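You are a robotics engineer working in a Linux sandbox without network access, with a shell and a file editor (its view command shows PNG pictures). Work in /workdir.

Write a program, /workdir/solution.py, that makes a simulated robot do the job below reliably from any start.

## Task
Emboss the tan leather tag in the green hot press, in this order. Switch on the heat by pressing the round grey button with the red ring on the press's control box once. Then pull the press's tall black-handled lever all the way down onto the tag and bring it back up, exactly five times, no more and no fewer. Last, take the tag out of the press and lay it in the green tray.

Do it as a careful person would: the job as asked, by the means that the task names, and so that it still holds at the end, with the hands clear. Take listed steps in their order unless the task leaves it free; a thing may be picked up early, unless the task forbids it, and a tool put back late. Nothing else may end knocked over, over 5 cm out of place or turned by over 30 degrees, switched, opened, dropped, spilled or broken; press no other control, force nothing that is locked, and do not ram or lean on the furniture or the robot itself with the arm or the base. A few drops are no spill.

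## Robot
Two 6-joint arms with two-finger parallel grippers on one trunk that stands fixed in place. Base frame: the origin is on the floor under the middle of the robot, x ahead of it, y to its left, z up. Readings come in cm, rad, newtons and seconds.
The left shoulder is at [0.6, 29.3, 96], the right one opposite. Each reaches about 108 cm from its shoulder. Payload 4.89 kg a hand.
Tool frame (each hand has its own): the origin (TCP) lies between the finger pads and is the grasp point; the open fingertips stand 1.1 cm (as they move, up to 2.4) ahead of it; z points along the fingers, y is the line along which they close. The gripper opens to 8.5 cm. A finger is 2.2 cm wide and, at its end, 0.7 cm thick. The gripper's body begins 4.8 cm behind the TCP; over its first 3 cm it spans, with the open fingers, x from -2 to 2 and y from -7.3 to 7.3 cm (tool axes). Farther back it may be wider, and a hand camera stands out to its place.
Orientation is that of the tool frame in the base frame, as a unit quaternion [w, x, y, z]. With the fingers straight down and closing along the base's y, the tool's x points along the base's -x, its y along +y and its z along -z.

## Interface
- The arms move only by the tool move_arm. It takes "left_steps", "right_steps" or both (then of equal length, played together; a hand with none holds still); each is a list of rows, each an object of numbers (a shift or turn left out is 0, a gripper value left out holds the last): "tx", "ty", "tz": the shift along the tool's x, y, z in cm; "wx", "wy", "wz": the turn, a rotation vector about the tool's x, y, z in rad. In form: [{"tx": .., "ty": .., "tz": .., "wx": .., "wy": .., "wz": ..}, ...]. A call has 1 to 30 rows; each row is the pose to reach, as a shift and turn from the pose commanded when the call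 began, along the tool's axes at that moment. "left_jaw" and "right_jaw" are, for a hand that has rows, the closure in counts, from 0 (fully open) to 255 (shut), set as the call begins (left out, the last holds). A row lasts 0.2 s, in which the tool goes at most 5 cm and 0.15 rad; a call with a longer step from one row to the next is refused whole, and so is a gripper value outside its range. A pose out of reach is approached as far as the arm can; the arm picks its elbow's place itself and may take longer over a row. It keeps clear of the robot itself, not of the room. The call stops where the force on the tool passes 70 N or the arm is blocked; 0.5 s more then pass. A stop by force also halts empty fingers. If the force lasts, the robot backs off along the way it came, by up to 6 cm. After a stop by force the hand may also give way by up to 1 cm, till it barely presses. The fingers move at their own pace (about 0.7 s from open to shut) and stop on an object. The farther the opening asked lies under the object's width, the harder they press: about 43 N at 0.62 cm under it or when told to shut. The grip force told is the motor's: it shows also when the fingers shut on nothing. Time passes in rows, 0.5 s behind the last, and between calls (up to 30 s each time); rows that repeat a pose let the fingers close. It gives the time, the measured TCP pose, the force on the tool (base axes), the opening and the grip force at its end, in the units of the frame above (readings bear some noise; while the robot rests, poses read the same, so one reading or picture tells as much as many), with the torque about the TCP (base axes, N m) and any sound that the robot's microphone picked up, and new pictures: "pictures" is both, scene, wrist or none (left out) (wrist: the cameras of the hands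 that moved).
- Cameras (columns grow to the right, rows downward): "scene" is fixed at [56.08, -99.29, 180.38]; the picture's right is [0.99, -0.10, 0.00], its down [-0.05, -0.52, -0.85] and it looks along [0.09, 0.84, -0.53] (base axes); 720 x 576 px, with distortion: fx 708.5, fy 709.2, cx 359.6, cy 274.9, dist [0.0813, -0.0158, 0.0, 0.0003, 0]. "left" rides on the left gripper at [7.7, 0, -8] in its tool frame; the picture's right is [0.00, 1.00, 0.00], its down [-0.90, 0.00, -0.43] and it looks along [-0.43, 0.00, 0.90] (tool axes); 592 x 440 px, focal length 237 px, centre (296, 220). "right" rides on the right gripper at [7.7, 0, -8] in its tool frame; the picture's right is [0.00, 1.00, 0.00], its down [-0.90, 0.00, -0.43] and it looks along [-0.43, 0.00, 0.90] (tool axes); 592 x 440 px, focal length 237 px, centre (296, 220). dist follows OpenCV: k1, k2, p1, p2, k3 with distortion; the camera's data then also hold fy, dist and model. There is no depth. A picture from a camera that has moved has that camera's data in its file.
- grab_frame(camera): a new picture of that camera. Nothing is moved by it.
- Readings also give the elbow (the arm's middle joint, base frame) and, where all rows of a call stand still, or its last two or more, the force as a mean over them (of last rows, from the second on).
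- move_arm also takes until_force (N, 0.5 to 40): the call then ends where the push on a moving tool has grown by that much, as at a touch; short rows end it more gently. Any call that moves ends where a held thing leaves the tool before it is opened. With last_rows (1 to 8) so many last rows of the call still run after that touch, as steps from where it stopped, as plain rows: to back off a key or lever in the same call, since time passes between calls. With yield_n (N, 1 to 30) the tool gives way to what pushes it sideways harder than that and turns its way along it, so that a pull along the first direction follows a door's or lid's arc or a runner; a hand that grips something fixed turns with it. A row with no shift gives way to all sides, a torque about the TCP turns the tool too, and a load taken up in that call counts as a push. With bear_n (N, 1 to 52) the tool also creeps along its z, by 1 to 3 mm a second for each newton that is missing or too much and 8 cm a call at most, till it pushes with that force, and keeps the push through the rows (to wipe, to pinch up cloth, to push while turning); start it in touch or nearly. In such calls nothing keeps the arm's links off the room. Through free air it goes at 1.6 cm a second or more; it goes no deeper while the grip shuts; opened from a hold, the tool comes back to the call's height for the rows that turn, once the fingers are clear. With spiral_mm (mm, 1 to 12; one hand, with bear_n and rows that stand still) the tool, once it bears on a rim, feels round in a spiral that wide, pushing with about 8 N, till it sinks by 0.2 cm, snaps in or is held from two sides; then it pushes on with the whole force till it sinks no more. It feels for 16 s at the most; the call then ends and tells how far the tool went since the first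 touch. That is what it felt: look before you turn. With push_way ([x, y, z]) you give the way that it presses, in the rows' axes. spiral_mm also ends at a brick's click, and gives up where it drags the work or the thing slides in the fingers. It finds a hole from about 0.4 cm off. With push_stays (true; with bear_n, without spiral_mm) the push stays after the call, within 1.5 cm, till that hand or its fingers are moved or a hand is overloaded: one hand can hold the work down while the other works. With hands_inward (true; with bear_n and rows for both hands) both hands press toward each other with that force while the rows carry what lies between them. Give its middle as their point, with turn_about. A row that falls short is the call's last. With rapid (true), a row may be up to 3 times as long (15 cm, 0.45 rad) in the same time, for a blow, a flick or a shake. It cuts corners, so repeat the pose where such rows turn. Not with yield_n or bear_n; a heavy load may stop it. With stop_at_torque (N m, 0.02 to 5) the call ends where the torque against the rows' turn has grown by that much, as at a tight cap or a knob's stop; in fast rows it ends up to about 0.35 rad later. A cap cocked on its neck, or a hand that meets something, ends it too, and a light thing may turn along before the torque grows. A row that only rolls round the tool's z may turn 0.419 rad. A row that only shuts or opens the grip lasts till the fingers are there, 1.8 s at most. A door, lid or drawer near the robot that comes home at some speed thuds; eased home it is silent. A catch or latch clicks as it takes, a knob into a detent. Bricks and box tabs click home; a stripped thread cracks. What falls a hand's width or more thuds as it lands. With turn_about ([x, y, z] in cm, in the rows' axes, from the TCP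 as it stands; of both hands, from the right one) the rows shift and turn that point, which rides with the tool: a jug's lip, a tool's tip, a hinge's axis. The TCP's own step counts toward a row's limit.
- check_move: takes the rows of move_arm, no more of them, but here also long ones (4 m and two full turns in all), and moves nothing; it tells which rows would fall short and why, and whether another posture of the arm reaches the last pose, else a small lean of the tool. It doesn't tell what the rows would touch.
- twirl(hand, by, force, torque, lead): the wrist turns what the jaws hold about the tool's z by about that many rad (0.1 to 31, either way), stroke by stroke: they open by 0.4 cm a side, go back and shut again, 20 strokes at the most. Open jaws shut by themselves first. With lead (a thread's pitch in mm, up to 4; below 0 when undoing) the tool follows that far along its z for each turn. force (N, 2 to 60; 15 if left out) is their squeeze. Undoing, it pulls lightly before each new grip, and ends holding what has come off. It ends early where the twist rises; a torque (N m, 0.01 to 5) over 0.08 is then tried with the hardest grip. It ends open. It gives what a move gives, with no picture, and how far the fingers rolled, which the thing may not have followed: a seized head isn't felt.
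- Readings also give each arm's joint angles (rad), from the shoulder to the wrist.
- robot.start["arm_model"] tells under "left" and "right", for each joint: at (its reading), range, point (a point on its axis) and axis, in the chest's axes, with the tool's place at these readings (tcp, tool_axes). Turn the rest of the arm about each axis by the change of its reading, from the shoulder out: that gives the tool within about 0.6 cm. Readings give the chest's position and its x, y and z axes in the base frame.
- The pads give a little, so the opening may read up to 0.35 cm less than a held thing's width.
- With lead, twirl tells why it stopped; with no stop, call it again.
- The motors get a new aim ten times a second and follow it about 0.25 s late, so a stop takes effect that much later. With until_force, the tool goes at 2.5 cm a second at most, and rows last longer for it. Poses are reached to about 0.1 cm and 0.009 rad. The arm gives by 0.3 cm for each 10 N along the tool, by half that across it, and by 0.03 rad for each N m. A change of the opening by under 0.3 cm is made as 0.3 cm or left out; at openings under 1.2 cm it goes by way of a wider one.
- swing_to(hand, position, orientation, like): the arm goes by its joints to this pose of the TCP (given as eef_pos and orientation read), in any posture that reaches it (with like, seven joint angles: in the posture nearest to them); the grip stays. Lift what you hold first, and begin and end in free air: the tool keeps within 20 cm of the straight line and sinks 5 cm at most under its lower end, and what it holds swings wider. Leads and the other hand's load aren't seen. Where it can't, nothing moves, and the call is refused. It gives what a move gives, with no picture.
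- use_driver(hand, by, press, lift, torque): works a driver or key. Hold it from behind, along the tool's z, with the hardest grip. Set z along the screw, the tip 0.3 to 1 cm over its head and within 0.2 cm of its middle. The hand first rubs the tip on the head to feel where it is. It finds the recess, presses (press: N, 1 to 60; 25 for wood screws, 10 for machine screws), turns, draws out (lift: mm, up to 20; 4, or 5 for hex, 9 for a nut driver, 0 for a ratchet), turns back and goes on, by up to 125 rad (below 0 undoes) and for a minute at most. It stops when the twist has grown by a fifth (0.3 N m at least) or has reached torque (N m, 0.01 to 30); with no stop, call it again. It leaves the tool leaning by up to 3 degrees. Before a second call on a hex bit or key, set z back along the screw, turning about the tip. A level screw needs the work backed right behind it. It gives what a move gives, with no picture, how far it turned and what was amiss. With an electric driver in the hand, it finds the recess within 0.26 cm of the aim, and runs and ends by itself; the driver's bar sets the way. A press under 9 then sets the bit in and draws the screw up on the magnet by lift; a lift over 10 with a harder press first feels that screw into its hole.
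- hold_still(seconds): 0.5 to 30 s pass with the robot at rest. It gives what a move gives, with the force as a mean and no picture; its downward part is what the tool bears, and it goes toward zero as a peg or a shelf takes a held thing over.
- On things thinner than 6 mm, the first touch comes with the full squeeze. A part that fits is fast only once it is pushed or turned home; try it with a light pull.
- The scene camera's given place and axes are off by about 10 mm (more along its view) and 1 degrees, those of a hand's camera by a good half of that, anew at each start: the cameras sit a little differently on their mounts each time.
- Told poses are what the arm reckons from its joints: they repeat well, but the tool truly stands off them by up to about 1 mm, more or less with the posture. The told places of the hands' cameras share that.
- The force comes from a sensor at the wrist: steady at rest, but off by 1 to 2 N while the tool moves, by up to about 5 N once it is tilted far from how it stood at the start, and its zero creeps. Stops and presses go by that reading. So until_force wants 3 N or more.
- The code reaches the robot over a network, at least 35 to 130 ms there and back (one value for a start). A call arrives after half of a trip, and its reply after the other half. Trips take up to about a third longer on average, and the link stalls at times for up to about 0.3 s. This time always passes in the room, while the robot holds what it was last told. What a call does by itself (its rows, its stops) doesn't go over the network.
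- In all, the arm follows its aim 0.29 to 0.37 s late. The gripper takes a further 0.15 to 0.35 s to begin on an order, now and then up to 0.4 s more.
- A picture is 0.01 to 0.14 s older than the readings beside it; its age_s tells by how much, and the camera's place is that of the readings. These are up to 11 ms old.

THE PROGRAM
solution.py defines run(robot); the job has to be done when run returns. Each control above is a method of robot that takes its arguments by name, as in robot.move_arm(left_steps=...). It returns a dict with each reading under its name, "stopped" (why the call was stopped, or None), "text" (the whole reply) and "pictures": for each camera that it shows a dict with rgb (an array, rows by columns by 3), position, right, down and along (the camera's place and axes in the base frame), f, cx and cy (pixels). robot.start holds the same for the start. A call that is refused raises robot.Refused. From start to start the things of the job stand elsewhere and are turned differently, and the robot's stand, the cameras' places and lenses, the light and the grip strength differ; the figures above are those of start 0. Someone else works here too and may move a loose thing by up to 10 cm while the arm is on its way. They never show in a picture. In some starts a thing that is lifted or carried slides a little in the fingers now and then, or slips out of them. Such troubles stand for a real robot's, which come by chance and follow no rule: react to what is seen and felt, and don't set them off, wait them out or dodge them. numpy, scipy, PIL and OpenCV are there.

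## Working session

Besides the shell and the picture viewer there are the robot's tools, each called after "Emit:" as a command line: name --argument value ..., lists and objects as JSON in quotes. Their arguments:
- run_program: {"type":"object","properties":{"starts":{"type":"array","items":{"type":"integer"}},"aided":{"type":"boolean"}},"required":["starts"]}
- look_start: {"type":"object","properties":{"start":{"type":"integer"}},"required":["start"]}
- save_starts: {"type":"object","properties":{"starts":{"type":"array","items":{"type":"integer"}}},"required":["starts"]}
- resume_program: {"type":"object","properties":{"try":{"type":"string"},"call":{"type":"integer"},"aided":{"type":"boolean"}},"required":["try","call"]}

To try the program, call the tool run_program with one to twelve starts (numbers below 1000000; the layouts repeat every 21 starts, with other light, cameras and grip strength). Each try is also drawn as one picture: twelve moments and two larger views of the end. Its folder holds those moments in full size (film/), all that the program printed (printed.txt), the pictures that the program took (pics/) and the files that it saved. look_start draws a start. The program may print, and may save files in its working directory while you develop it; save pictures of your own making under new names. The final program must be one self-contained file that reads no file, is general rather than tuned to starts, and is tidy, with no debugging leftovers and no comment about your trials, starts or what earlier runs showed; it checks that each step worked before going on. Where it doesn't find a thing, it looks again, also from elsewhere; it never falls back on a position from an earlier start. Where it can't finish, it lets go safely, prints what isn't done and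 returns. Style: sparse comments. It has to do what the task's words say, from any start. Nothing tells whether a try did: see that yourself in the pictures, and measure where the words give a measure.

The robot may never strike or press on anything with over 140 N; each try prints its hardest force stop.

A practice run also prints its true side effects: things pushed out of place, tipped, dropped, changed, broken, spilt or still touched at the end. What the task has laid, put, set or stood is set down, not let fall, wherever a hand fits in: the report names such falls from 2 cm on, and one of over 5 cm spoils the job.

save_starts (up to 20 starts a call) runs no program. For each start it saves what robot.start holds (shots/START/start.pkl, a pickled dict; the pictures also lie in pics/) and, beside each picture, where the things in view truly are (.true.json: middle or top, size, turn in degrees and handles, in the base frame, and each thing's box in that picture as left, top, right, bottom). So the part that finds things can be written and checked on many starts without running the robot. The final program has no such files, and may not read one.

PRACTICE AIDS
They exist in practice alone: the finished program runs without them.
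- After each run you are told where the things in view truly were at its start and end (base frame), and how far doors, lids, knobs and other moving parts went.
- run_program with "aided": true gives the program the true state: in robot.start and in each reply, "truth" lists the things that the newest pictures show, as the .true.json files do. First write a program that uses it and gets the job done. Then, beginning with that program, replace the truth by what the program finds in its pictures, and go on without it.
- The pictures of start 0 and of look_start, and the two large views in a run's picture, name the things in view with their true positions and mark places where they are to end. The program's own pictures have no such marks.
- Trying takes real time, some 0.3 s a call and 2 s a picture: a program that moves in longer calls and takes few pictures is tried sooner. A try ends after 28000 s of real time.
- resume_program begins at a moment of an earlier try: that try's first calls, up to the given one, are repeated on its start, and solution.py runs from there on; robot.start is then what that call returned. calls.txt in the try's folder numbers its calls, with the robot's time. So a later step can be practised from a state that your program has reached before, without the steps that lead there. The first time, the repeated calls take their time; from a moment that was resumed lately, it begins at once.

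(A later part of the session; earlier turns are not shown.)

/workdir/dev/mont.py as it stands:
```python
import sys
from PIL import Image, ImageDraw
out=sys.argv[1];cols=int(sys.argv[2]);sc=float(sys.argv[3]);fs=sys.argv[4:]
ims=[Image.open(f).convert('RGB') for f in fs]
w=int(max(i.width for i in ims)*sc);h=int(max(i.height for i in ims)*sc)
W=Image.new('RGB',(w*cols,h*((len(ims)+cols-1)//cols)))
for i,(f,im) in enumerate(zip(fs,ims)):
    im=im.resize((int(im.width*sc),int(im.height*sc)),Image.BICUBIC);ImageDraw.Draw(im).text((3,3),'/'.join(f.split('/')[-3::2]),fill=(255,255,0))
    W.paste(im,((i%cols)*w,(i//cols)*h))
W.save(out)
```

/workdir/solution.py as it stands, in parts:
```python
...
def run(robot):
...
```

View /tmp/m.png

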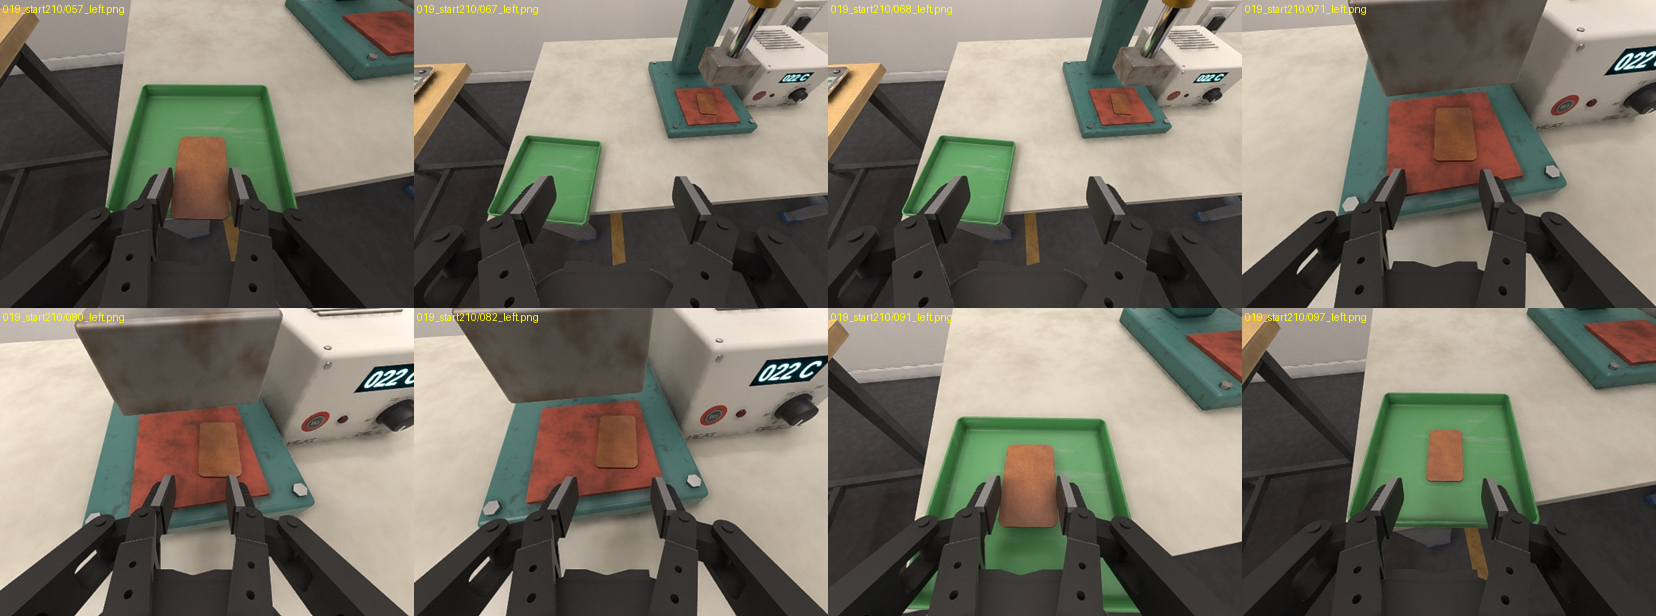

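Emit:
run_program --starts '[4201,4202,4203,4204,4205,4206,4207,4208,4209,4210,77777,31337]'

```text
start 4201: the program ran to its end; ended at 254 s after 148 calls; force stops 0; side effects: none; picture: runs/020_start4201/film.png
truly, at the start (base frame, cm): heat switch of the press middle [83.0, -21.5, 79.0], slid to -0.0 (shut 0.0, open 0.2); press lever middle [88.8, -2.0, 116.6], turned to -0.0 degrees (shut 0.0, open 90.0); tan leather tag middle [83.3, -5.5, 78.3], turned -158.0 degrees; tray for finished tags top [74.7, 25.0, 74.8], turned -108.0 degrees
truly, at the end (base frame, cm): heat switch of the press middle [83.0, -21.5, 79.0], slid to -0.0 (shut 0.0, open 0.2); press lever middle [88.8, -2.0, 116.6], turned to -0.0 degrees (shut 0.0, open 90.0); tan leather tag middle [74.5, 25.0, 75.1], turned 160.0 degrees; tray for finished tags top [74.7, 25.0, 74.8], turned -108.0 degrees; tray for finished tags middle [74.7, 25.0, 75.7], turned -108.0 degrees; tray of blank tags middle [73.0, -44.9, 75.7], turned 0.0 degrees; heated die middle [82.0, -7.0, 91.3], slid to 0.0 (shut 0.0, open 6.9); temperature dial of the press middle [81.9, -31.5, 79.3], turned to 0.0 degrees (shut 0.0, open 270.0)
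truly, parts that move: heat switch of the press slides from 0 (shut) to 2 (open) mm: -0 at the start, -0 to 0.9 on the way, -0 at the end; press lever turns from 0 (shut) to 90 (open) degrees: -0 at the start, -0 to 86.2 on the way, -0 at the end; heated die slides from 0 (shut) to 69 (open) mm: -0 at the start, -0 to 66.1 on the way, 0 at the end; temperature dial of the press turns from 0 (shut) to 270 (open) degrees: 0 at the start, 0 to 0 on the way, 0 at the end
Done: heat on, 5 strokes made, tag in the green tray.

start 4202: the program ran to its end; ended at 310 s after 175 calls; force stops 0; side effects: none; picture: runs/020_start4202/film.png
truly, at the start (base frame, cm): press lever middle [88.8, -2.0, 116.6], turned to -0.0 degrees (shut 0.0, open 90.0); tan leather tag middle [83.0, -9.5, 78.3], turned -138.0 degrees; tray for finished tags top [82.0, 31.1, 74.8], turned 126.0 degrees
truly, at the end (base frame, cm): heat switch of the press middle [83.0, -21.5, 79.0], slid to -0.0 (shut 0.0, open 0.2); press lever middle [88.8, -2.0, 116.6], turned to -0.0 degrees (shut 0.0, open 90.0); tan leather tag middle [81.7, 31.0, 75.1], turned 130.0 degrees; tray for finished tags top [82.0, 31.1, 74.8], turned 126.0 degrees; tray of blank tags middle [73.0, -45.8, 75.7], turned 0.0 degrees; heated die middle [82.0, -7.0, 91.3], slid to 0.0 (shut 0.0, open 6.9); tray for finished tags middle [82.0, 31.1, 75.7], turned 126.0 degrees; temperature dial of the press middle [81.9, -31.5, 79.3], turned to 0.0 degrees (shut 0.0, open 270.0)
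truly, parts that move: press lever turns from 0 (shut) to 90 (open) degrees: -0 at the start, -0 to 86.2 on the way, -0 at the end; heated die slides from 0 (shut) to 69 (open) mm: -0 at the start, -0 to 66.1 on the way, 0 at the end; temperature dial of the press turns from 0 (shut) to 270 (open) degrees: 0 at the start, 0 to 0 on the way, 0 at the end; heat switch of the press slides from 0 (shut) to 2 (open) mm: -0 at the start, -0 to 1.1 on the way, -0 at the end; glue scale tare button slides from 0 (shut) to 2 (open) mm: -0 at the start, -0 to -0 on the way, -0 at the end
Trying again: the left arm did not arrive (stopped in row 6 (left hand): the held thing left the tool; the commanded pose is now the measured one).
Done: heat on, 5 strokes made, tag in the green tray.

start 4203: the program ran to its end; ended at 265 s after 150 calls; force stops 0; side effects: none; picture: runs/020_start4203/film.png
truly, at the start (base frame, cm): heat switch of the press middle [83.0, -26.5, 79.0], slid to -0.0 (shut 0.0, open 0.2); press lever middle [88.8, -7.0, 116.6], turned to -0.0 degrees (shut 0.0, open 90.0); tan leather tag middle [82.4, -14.4, 78.3], turned 91.0 degrees; tray for finished tags top [90.8, 19.7, 74.8], turned 108.0 degrees
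truly, at the end (base frame, cm): heat switch of the press middle [83.0, -26.5, 79.0], slid to -0.0 (shut 0.0, open 0.2); press lever middle [88.8, -7.0, 116.6], turned to -0.0 degrees (shut 0.0, open 90.0); tan leather tag middle [90.0, 19.5, 75.1], turned -160.0 degrees; tray for finished tags top [90.8, 19.7, 74.8], turned 108.0 degrees; heated die middle [82.0, -12.0, 91.3], slid to 0.0 (shut 0.0, open 6.9); temperature dial of the press middle [81.9, -36.5, 79.3], turned to 0.0 degrees (shut 0.0, open 270.0); tray for finished tags middle [90.8, 19.7, 75.7], turned 108.0 degrees; tray of blank tags middle [83.4, -57.0, 75.7], turned 0.0 degrees
truly, parts that move: heat switch of the press slides from 0 (shut) to 2 (open) mm: -0 at the start, -0 to 1 on the way, -0 at the end; press lever turns from 0 (shut) to 90 (open) degrees: -0 at the start, -0 to 86.2 on the way, -0 at the end; heated die slides from 0 (shut) to 69 (open) mm: -0 at the start, -0 to 66.1 on the way, 0 at the end; temperature dial of the press turns from 0 (shut) to 270 (open) degrees: 0 at the start, 0 to 0 on the way, 0 at the end
Done: heat on, 5 strokes made, tag in the green tray.

start 4204: the program ran to its end; ended at 301 s after 171 calls; force stops 0; side effects: none; picture: runs/020_start4204/film.png
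truly, at the start (base frame, cm): heat switch of the press middle [83.0, -21.5, 79.0], slid to -0.0 (shut 0.0, open 0.2); press lever middle [88.8, -2.0, 116.6], turned to -0.0 degrees (shut 0.0, open 90.0); tan leather tag middle [84.5, -6.2, 78.3], turned -140.0 degrees; tray for finished tags top [68.7, 22.4, 74.8], turned 79.0 degrees
truly, at the end (base frame, cm): heat switch of the press middle [83.0, -21.5, 79.0], slid to -0.0 (shut 0.0, open 0.2); press lever middle [88.8, -2.0, 116.6], turned to -0.0 degrees (shut 0.0, open 90.0); tan leather tag middle [68.8, 22.4, 75.1], turned 161.0 degrees; tray for finished tags top [68.7, 22.4, 74.8], turned 79.0 degrees; tray for finished tags middle [68.7, 22.4, 75.7], turned 79.0 degrees; heated die middle [82.0, -7.0, 91.3], slid to 0.0 (shut 0.0, open 6.9); temperature dial of the press middle [81.9, -31.5, 79.3], turned to 0.0 degrees (shut 0.0, open 270.0); tray of blank tags middle [79.1, -52.0, 75.7], turned 0.0 degrees
truly, parts that move: heat switch of the press slides from 0 (shut) to 2 (open) mm: -0 at the start, -0 to 0.9 on the way, -0 at the end; press lever turns from 0 (shut) to 90 (open) degrees: -0 at the start, -0 to 86.2 on the way, -0 at the end; heated die slides from 0 (shut) to 69 (open) mm: -0 at the start, -0 to 66.1 on the way, 0 at the end; temperature dial of the press turns from 0 (shut) to 270 (open) degrees: 0 at the start, 0 to 0 on the way, 0 at the end
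Trying again: the left arm did not arrive (stopped in row 6 (left hand): the held thing left the tool; the commanded pose is now the measured one).
Trying again: the left arm did not arrive (stopped in row 5 (left hand): the held thing left the tool; the commanded pose is now the measured one).
Done: heat on, 5 strokes made, tag in the green tray.

start 4205: the program ran to its end; ended at 257 s after 145 calls; force stops 0; side effects: none; picture: runs/020_start4205/film.png
truly, at the start (base frame, cm): press lever middle [88.8, -2.0, 116.6], turned to -0.0 degrees (shut 0.0, open 90.0); tan leather tag middle [82.9, -8.1, 78.3], turned 23.0 degrees; tray for finished tags top [67.2, 14.2, 74.8], turned 85.0 degrees
truly, at the end (base frame, cm): heat switch of the press middle [83.0, -21.5, 79.0], slid to -0.0 (shut 0.0, open 0.2); press lever middle [88.8, -2.0, 116.6], turned to -0.0 degrees (shut 0.0, open 90.0); tan leather tag middle [67.0, 14.2, 75.1], turned -20.0 degrees; tray for finished tags top [67.2, 14.2, 74.8], turned 85.0 degrees; tray for finished tags middle [67.2, 14.2, 75.7], turned 85.0 degrees; heated die middle [82.0, -7.0, 91.3], slid to 0.0 (shut 0.0, open 6.9); temperature dial of the press middle [81.9, -31.5, 79.3], turned to 0.0 degrees (shut 0.0, open 270.0); tray of blank tags middle [78.0, -52.0, 75.7], turned 0.0 degrees
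truly, parts that move: press lever turns from 0 (shut) to 90 (open) degrees: -0 at the start, -0 to 86.2 on the way, -0 at the end; heated die slides from 0 (shut) to 69 (open) mm: -0 at the start, -0 to 66.1 on the way, 0 at the end; temperature dial of the press turns from 0 (shut) to 270 (open) degrees: 0 at the start, 0 to 0 on the way, 0 at the end; heat switch of the press slides from 0 (shut) to 2 (open) mm: -0 at the start, -0 to 1 on the way, -0 at the end
Done: heat on, 5 strokes made, tag in the green tray.

start 4206: the program ran to its end; ended at 269 s after 153 calls; force stops 0; side effects: none; picture: runs/020_start4206/film.png
truly, at the start (base frame, cm): heat switch of the press middle [83.0, -21.5, 79.0], slid to -0.0 (shut 0.0, open 0.2); press lever middle [88.8, -2.0, 116.6], turned to -0.0 degrees (shut 0.0, open 90.0); tan leather tag middle [82.5, -3.7, 78.3], turned -176.0 degrees; tray for finished tags top [88.6, 15.5, 74.8], turned -179.0 degrees
truly, at the end (base frame, cm): heat switch of the press middle [83.0, -21.5, 79.0], slid to -0.0 (shut 0.0, open 0.2); press lever middle [88.8, -2.0, 116.6], turned to -0.0 degrees (shut 0.0, open 90.0); tan leather tag middle [88.4, 15.0, 75.1], turned 170.0 degrees; tray for finished tags top [88.6, 15.5, 74.8], turned -179.0 degrees; heated die middle [82.0, -7.0, 91.3], slid to 0.0 (shut 0.0, open 6.9); temperature dial of the press middle [81.9, -31.5, 79.3], turned to 0.0 degrees (shut 0.0, open 270.0); tray for finished tags middle [88.6, 15.5, 75.7], turned -179.0 degrees; tray of blank tags middle [73.0, -59.8, 75.7], turned 0.0 degrees
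truly, parts that move: heat switch of the press slides from 0 (shut) to 2 (open) mm: -0 at the start, -0 to 0.9 on the way, -0 at the end; press lever turns from 0 (shut) to 90 (open) degrees: -0 at the start, -0 to 86.2 on the way, -0 at the end; heated die slides from 0 (shut) to 69 (open) mm: -0 at the start, -0 to 66.1 on the way, 0 at the end; temperature dial of the press turns from 0 (shut) to 270 (open) degrees: 0 at the start, 0 to 0 on the way, 0 at the end
Done: heat on, 5 strokes made, tag in the green tray.

start 4207: the program ran to its end; ended at 267 s after 147 calls; force stops 0; side effects: none; picture: runs/020_start4207/film.png
truly, at the start (base frame, cm): heat switch of the press middle [83.0, -21.5, 79.0], slid to -0.0 (shut 0.0, open 0.2); press lever middle [88.8, -2.0, 116.6], turned to -0.0 degrees (shut 0.0, open 90.0); tan leather tag middle [82.9, -3.5, 78.3], turned 103.0 degrees; tray for finished tags top [94.3, 34.3, 74.8], turned 99.0 degrees
truly, at the end (base frame, cm): heat switch of the press middle [83.0, -21.5, 79.0], slid to -0.0 (shut 0.0, open 0.2); press lever middle [88.8, -2.0, 116.6], turned to -0.0 degrees (shut 0.0, open 90.0); tan leather tag middle [94.8, 34.4, 75.1], turned 179.0 degrees; tray for finished tags top [94.3, 34.3, 74.8], turned 98.0 degrees; heated die middle [82.0, -7.0, 91.3], slid to 0.0 (shut 0.0, open 6.9); temperature dial of the press middle [81.9, -31.5, 79.3], turned to 0.0 degrees (shut 0.0, open 270.0); tray of blank tags middle [76.5, -52.0, 75.7], turned 0.0 degrees
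truly, parts that move: heat switch of the press slides from 0 (shut) to 2 (open) mm: -0 at the start, -0 to 1 on the way, -0 at the end; press lever turns from 0 (shut) to 90 (open) degrees: -0 at the start, -0 to 86.2 on the way, -0 at the end; heated die slides from 0 (shut) to 69 (open) mm: -0 at the start, -0 to 66.1 on the way, 0 at the end; temperature dial of the press turns from 0 (shut) to 270 (open) degrees: 0 at the start, 0 to 0 on the way, 0 at the end
Done: heat on, 5 strokes made, tag in the green tray.

start 4208: the program ran to its end; ended at 253 s after 142 calls; force stops 0; side effects: none; picture: runs/020_start4208/film.png
truly, at the start (base frame, cm): heat switch of the press middle [83.0, -26.5, 79.0], slid to -0.0 (shut 0.0, open 0.2); press lever middle [88.8, -7.0, 116.6], turned to -0.0 degrees (shut 0.0, open 90.0); tan leather tag middle [83.2, -15.1, 78.3], turned 130.0 degrees; tray for finished tags top [77.5, 18.5, 74.8], turned -41.0 degrees
truly, at the end (base frame, cm): heat switch of the press middle [83.0, -26.5, 79.0], slid to -0.0 (shut 0.0, open 0.2); press lever middle [88.8, -7.0, 116.6], turned to -0.0 degrees (shut 0.0, open 90.0); tan leather tag middle [77.4, 18.3, 75.1], turned 140.0 degrees; tray for finished tags top [77.5, 18.5, 74.8], turned -41.0 degrees; tray for finished tags middle [77.5, 18.5, 75.7], turned -41.0 degrees; tray of blank tags middle [73.0, -49.6, 75.7], turned 0.0 degrees; heated die middle [82.0, -12.0, 91.3], slid to 0.0 (shut 0.0, open 6.9); temperature dial of the press middle [81.9, -36.5, 79.3], turned to 0.0 degrees (shut 0.0, open 270.0)
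truly, parts that move: heat switch of the press slides from 0 (shut) to 2 (open) mm: -0 at the start, -0 to 1 on the way, -0 at the end; press lever turns from 0 (shut) to 90 (open) degrees: -0 at the start, -0 to 86.2 on the way, -0 at the end; heated die slides from 0 (shut) to 69 (open) mm: -0 at the start, -0 to 66.1 on the way, 0 at the end; temperature dial of the press turns from 0 (shut) to 270 (open) degrees: 0 at the start, 0 to 0 on the way, 0 at the end
Done: heat on, 5 strokes made, tag in the green tray.

start 4209: the program ran to its end; ended at 290 s after 168 calls; force stops 0; side effects: none; picture: runs/020_start4209/film.png
truly, at the start (base frame, cm): heat switch of the press middle [83.0, -21.5, 79.0], slid to -0.0 (shut 0.0, open 0.2); press lever middle [88.8, -2.0, 116.6], turned to -0.0 degrees (shut 0.0, open 90.0); tan leather tag middle [79.5, -9.8, 78.3], turned 178.0 degrees; tray for finished tags top [75.5, 26.6, 74.8], turned 96.0 degrees
truly, at the end (base frame, cm): heat switch of the press middle [83.0, -21.5, 79.0], slid to -0.0 (shut 0.0, open 0.2); press lever middle [88.8, -2.0, 116.6], turned to -0.0 degrees (shut 0.0, open 90.0); tan leather tag middle [75.6, 25.9, 75.1], turned 170.0 degrees; tray for finished tags top [75.5, 26.6, 74.8], turned 96.0 degrees; tray for finished tags middle [75.5, 26.6, 75.7], turned 96.0 degrees; tray of blank tags middle [65.8, -52.0, 75.7], turned 0.0 degrees; heated die middle [82.0, -7.0, 91.3], slid to 0.0 (shut 0.0, open 6.9); temperature dial of the press middle [81.9, -31.5, 79.3], turned to 0.0 degrees (shut 0.0, open 270.0)
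truly, parts that move: heat switch of the press slides from 0 (shut) to 2 (open) mm: -0 at the start, -0 to 1 on the way, -0 at the end; press lever turns from 0 (shut) to 90 (open) degrees: -0 at the start, -0 to 86.2 on the way, -0 at the end; heated die slides from 0 (shut) to 69 (open) mm: -0 at the start, -0 to 66.1 on the way, 0 at the end; temperature dial of the press turns from 0 (shut) to 270 (open) degrees: 0 at the start, 0 to 0 on the way, 0 at the end
Trying again: the left arm did not arrive (stopped in row 6 (left hand): the held thing left the tool; the commanded pose is now the measured one).
Trying again: the left arm did not arrive (stopped in row 4 (left hand): the held thing left the tool; the commanded pose is now the measured one).
Done: heat on, 5 strokes made, tag in the green tray.

start 4210: the program ran to its end; ended at 274 s after 151 calls; force stops 0; side effects: none; picture: runs/020_start4210/film.png
truly, at the start (base frame, cm): press lever middle [88.8, 3.0, 116.6], turned to -0.0 degrees (shut 0.0, open 90.0); tan leather tag middle [84.5, -1.4, 78.3], turned 161.0 degrees; tray for finished tags top [77.2, 30.9, 74.8], turned -163.0 degrees
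truly, at the end (base frame, cm): heat switch of the press middle [83.0, -16.5, 79.0], slid to -0.0 (shut 0.0, open 0.2); press lever middle [88.8, 3.0, 116.6], turned to -0.0 degrees (shut 0.0, open 90.0); tan leather tag middle [77.1, 30.8, 75.1], turned -161.0 degrees; tray for finished tags top [77.2, 30.9, 74.8], turned -163.0 degrees; tray for finished tags middle [77.2, 30.9, 75.7], turned -163.0 degrees; tray of blank tags middle [65.2, -47.0, 75.7], turned 0.0 degrees; heated die middle [82.0, -2.0, 91.3], slid to 0.0 (shut 0.0, open 6.9); temperature dial of the press middle [81.9, -26.5, 79.3], turned to 0.0 degrees (shut 0.0, open 270.0)
truly, parts that move: press lever turns from 0 (shut) to 90 (open) degrees: -0 at the start, -0 to 86.2 on the way, -0 at the end; heated die slides from 0 (shut) to 69 (open) mm: -0 at the start, -0 to 66.1 on the way, 0 at the end; temperature dial of the press turns from 0 (shut) to 270 (open) degrees: 0 at the start, 0 to 0 on the way, 0 at the end; heat switch of the press slides from 0 (shut) to 2 (open) mm: -0 at the start, -0 to 1 on the way, -0 at the end
Done: heat on, 5 strokes made, tag in the green tray.

start 77777: the program ran to its end; ended at 246 s after 143 calls; force stops 0; side effects: none; picture: runs/020_start77777/film.png
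truly, at the start (base frame, cm): heat switch of the press middle [83.0, -26.5, 79.0], slid to -0.0 (shut 0.0, open 0.2); press lever middle [88.8, -7.0, 116.6], turned to -0.0 degrees (shut 0.0, open 90.0); tan leather tag middle [79.9, -14.3, 78.3], turned -47.0 degrees; tray for finished tags top [76.6, 14.0, 74.8], turned 8.0 degrees
truly, at the end (base frame, cm): heat switch of the press middle [83.0, -26.5, 79.0], slid to -0.0 (shut 0.0, open 0.2); press lever middle [88.8, -7.0, 116.6], turned to -0.0 degrees (shut 0.0, open 90.0); tan leather tag middle [76.3, 14.0, 75.1], turned 11.0 degrees; tray for finished tags top [76.6, 14.0, 74.8], turned 8.0 degrees; tray for finished tags middle [76.6, 14.0, 75.7], turned 8.0 degrees; heated die middle [82.0, -12.0, 91.3], slid to 0.0 (shut 0.0, open 6.9); temperature dial of the press middle [81.9, -36.5, 79.3], turned to 0.0 degrees (shut 0.0, open 270.0); tray of blank tags middle [77.4, -57.0, 75.7], turned 0.0 degrees
truly, parts that move: heat switch of the press slides from 0 (shut) to 2 (open) mm: -0 at the start, -0 to 1 on the way, -0 at the end; press lever turns from 0 (shut) to 90 (open) degrees: -0 at the start, -0 to 86.2 on the way, -0 at the end; heated die slides from 0 (shut) to 69 (open) mm: -0 at the start, -0 to 66.1 on the way, 0 at the end; temperature dial of the press turns from 0 (shut) to 270 (open) degrees: 0 at the start, 0 to 0 on the way, 0 at the end
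Done: heat on, 5 strokes made, tag in the green tray.

start 31337: the program ran to its end; ended at 263 s after 150 calls; force stops 0; side effects: none; picture: runs/020_start31337/film.png
truly, at the start (base frame, cm): heat switch of the press middle [83.0, -21.5, 79.0], slid to -0.0 (shut 0.0, open 0.2); press lever middle [88.8, -2.0, 116.6], turned to -0.0 degrees (shut 0.0, open 90.0); tan leather tag middle [82.9, -8.1, 78.3], turned 23.0 degrees; tray for finished tags top [67.2, 14.2, 74.8], turned 85.0 degrees
truly, at the end (base frame, cm): heat switch of the press middle [83.0, -21.5, 79.0], slid to -0.0 (shut 0.0, open 0.2); press lever middle [88.8, -2.0, 116.6], turned to -0.0 degrees (shut 0.0, open 90.0); tan leather tag middle [67.1, 14.1, 75.1], turned -20.0 degrees; tray for finished tags top [67.2, 14.2, 74.8], turned 85.0 degrees; tray for finished tags middle [67.2, 14.2, 75.7], turned 85.0 degrees; heated die middle [82.0, -7.0, 91.3], slid to 0.0 (shut 0.0, open 6.9); temperature dial of the press middle [81.9, -31.5, 79.3], turned to 0.0 degrees (shut 0.0, open 270.0); tray of blank tags middle [78.0, -52.0, 75.7], turned 0.0 degrees
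truly, parts that move: heat switch of the press slides from 0 (shut) to 2 (open) mm: -0 at the start, -0 to 1 on the way, -0 at the end; press lever turns from 0 (shut) to 90 (open) degrees: -0 at the start, -0 to 86.2 on the way, -0 at the end; heated die slides from 0 (shut) to 69 (open) mm: -0 at the start, -0 to 66.1 on the way, 0 at the end; temperature dial of the press turns from 0 (shut) to 270 (open) degrees: 0 at the start, 0 to 0 on the way, 0 at the end
Done: heat on, 5 strokes made, tag in the green tray.
```

```bash
cd /workdir && for d in runs/020_start*; do echo -n "$(basename $d): $(grep -c hold_still $d/calls.txt); "; done; echo; python3 dev/mont.py /tmp/m.png 9 0.36 $(for s in 4202 4204 4209; do ls runs/020_start$s/pics/*_left.png | tail -9; done); python3 - <<'E'
import glob,subprocess
fs=[]
for d in sorted(glob.glob('runs/020_start*')):
    l=sorted(glob.glob(d+'/pics/*_left.png'));r=sorted(glob.glob(d+'/pics/*_right.png'))
    fs+=[r[-1],l[-1]]
subprocess.run(['python3','dev/mont.py','/tmp/m2.png','6','0.45']+fs)
E
cmp solution.py dev/final_v4.py && echo same
```

```text
020_start31337: 5; 020_start4201: 5; 020_start4202: 5; 020_start4203: 5; 020_start4204: 5; 020_start4205: 5; 020_start4206: 5; 020_start4207: 5; 020_start4208: 5; 020_start4209: 5; 020_start4210: 5; 020_start77777: 5; 
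same
```

View /tmp/m.png

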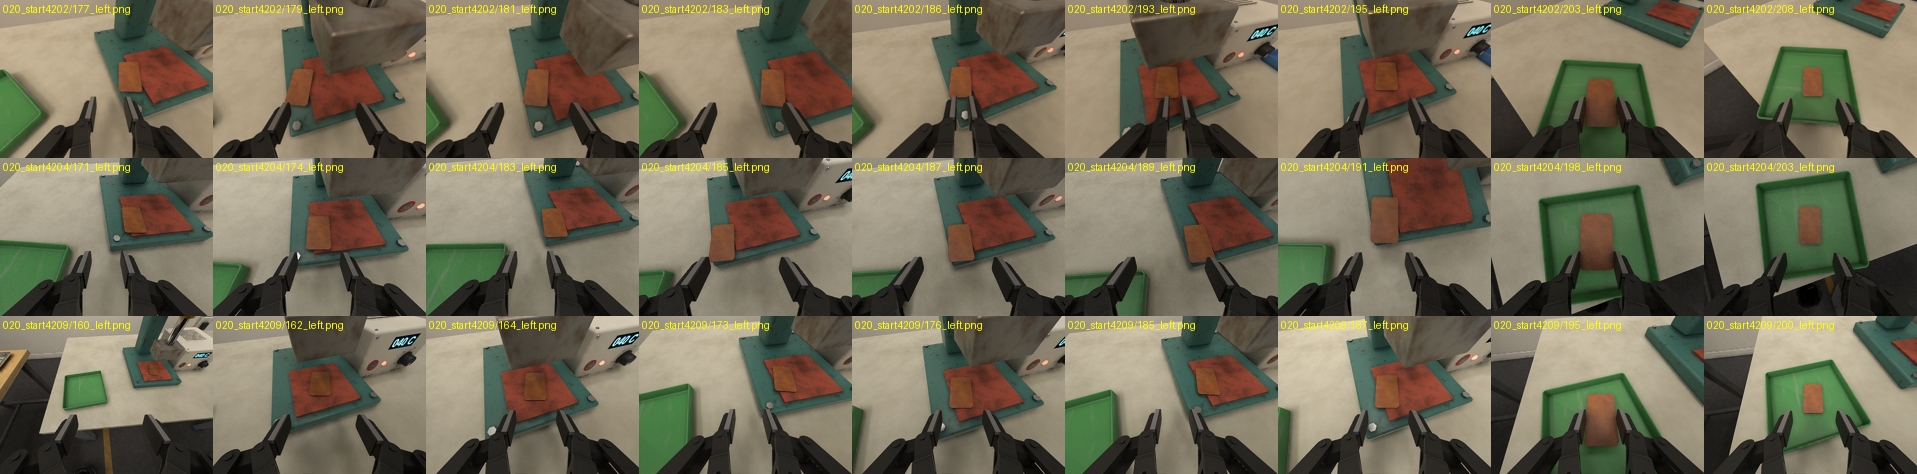

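View /tmp/m2.png

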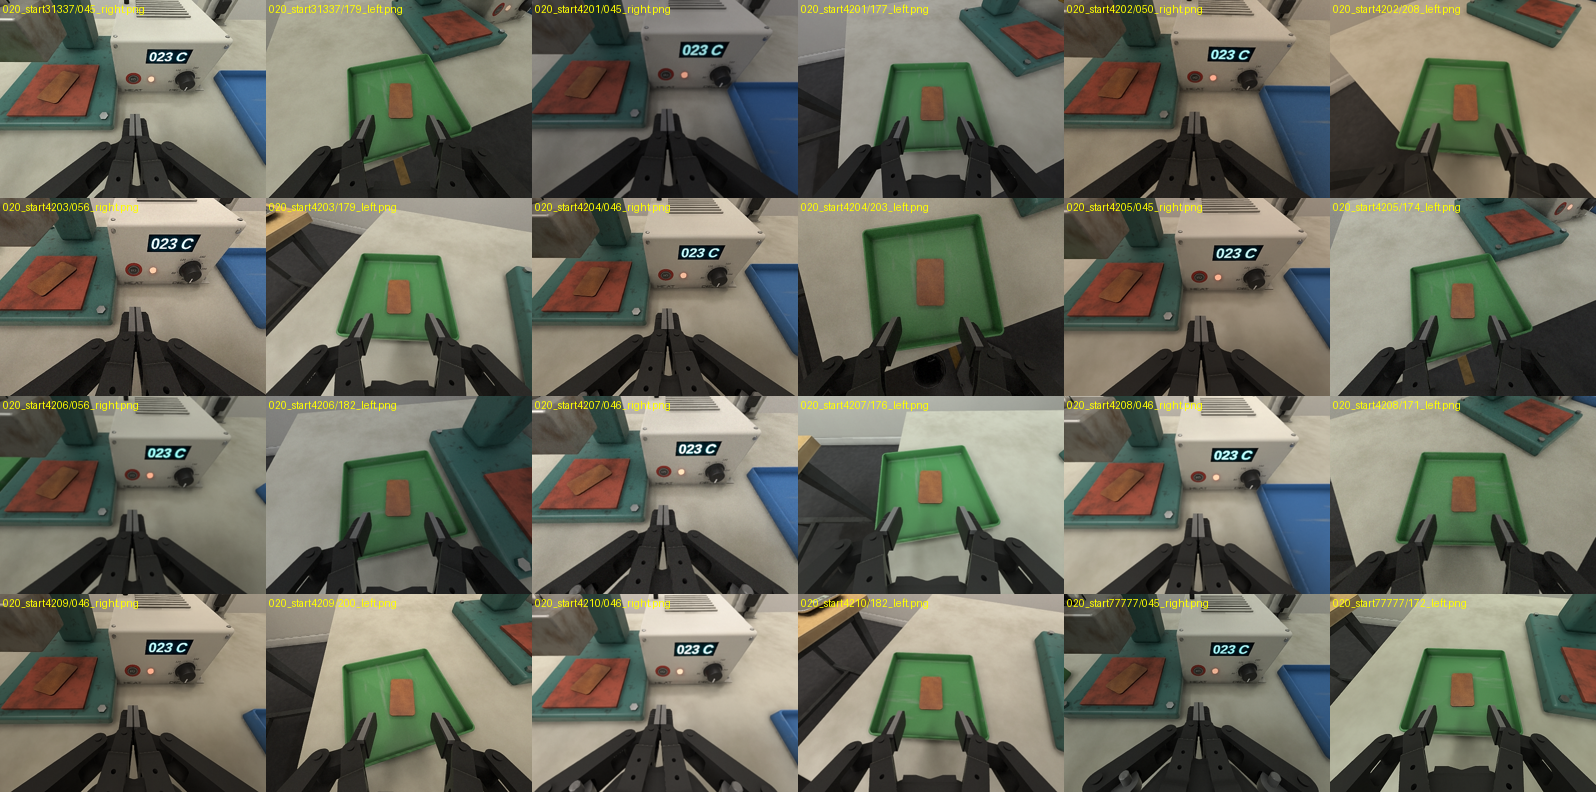

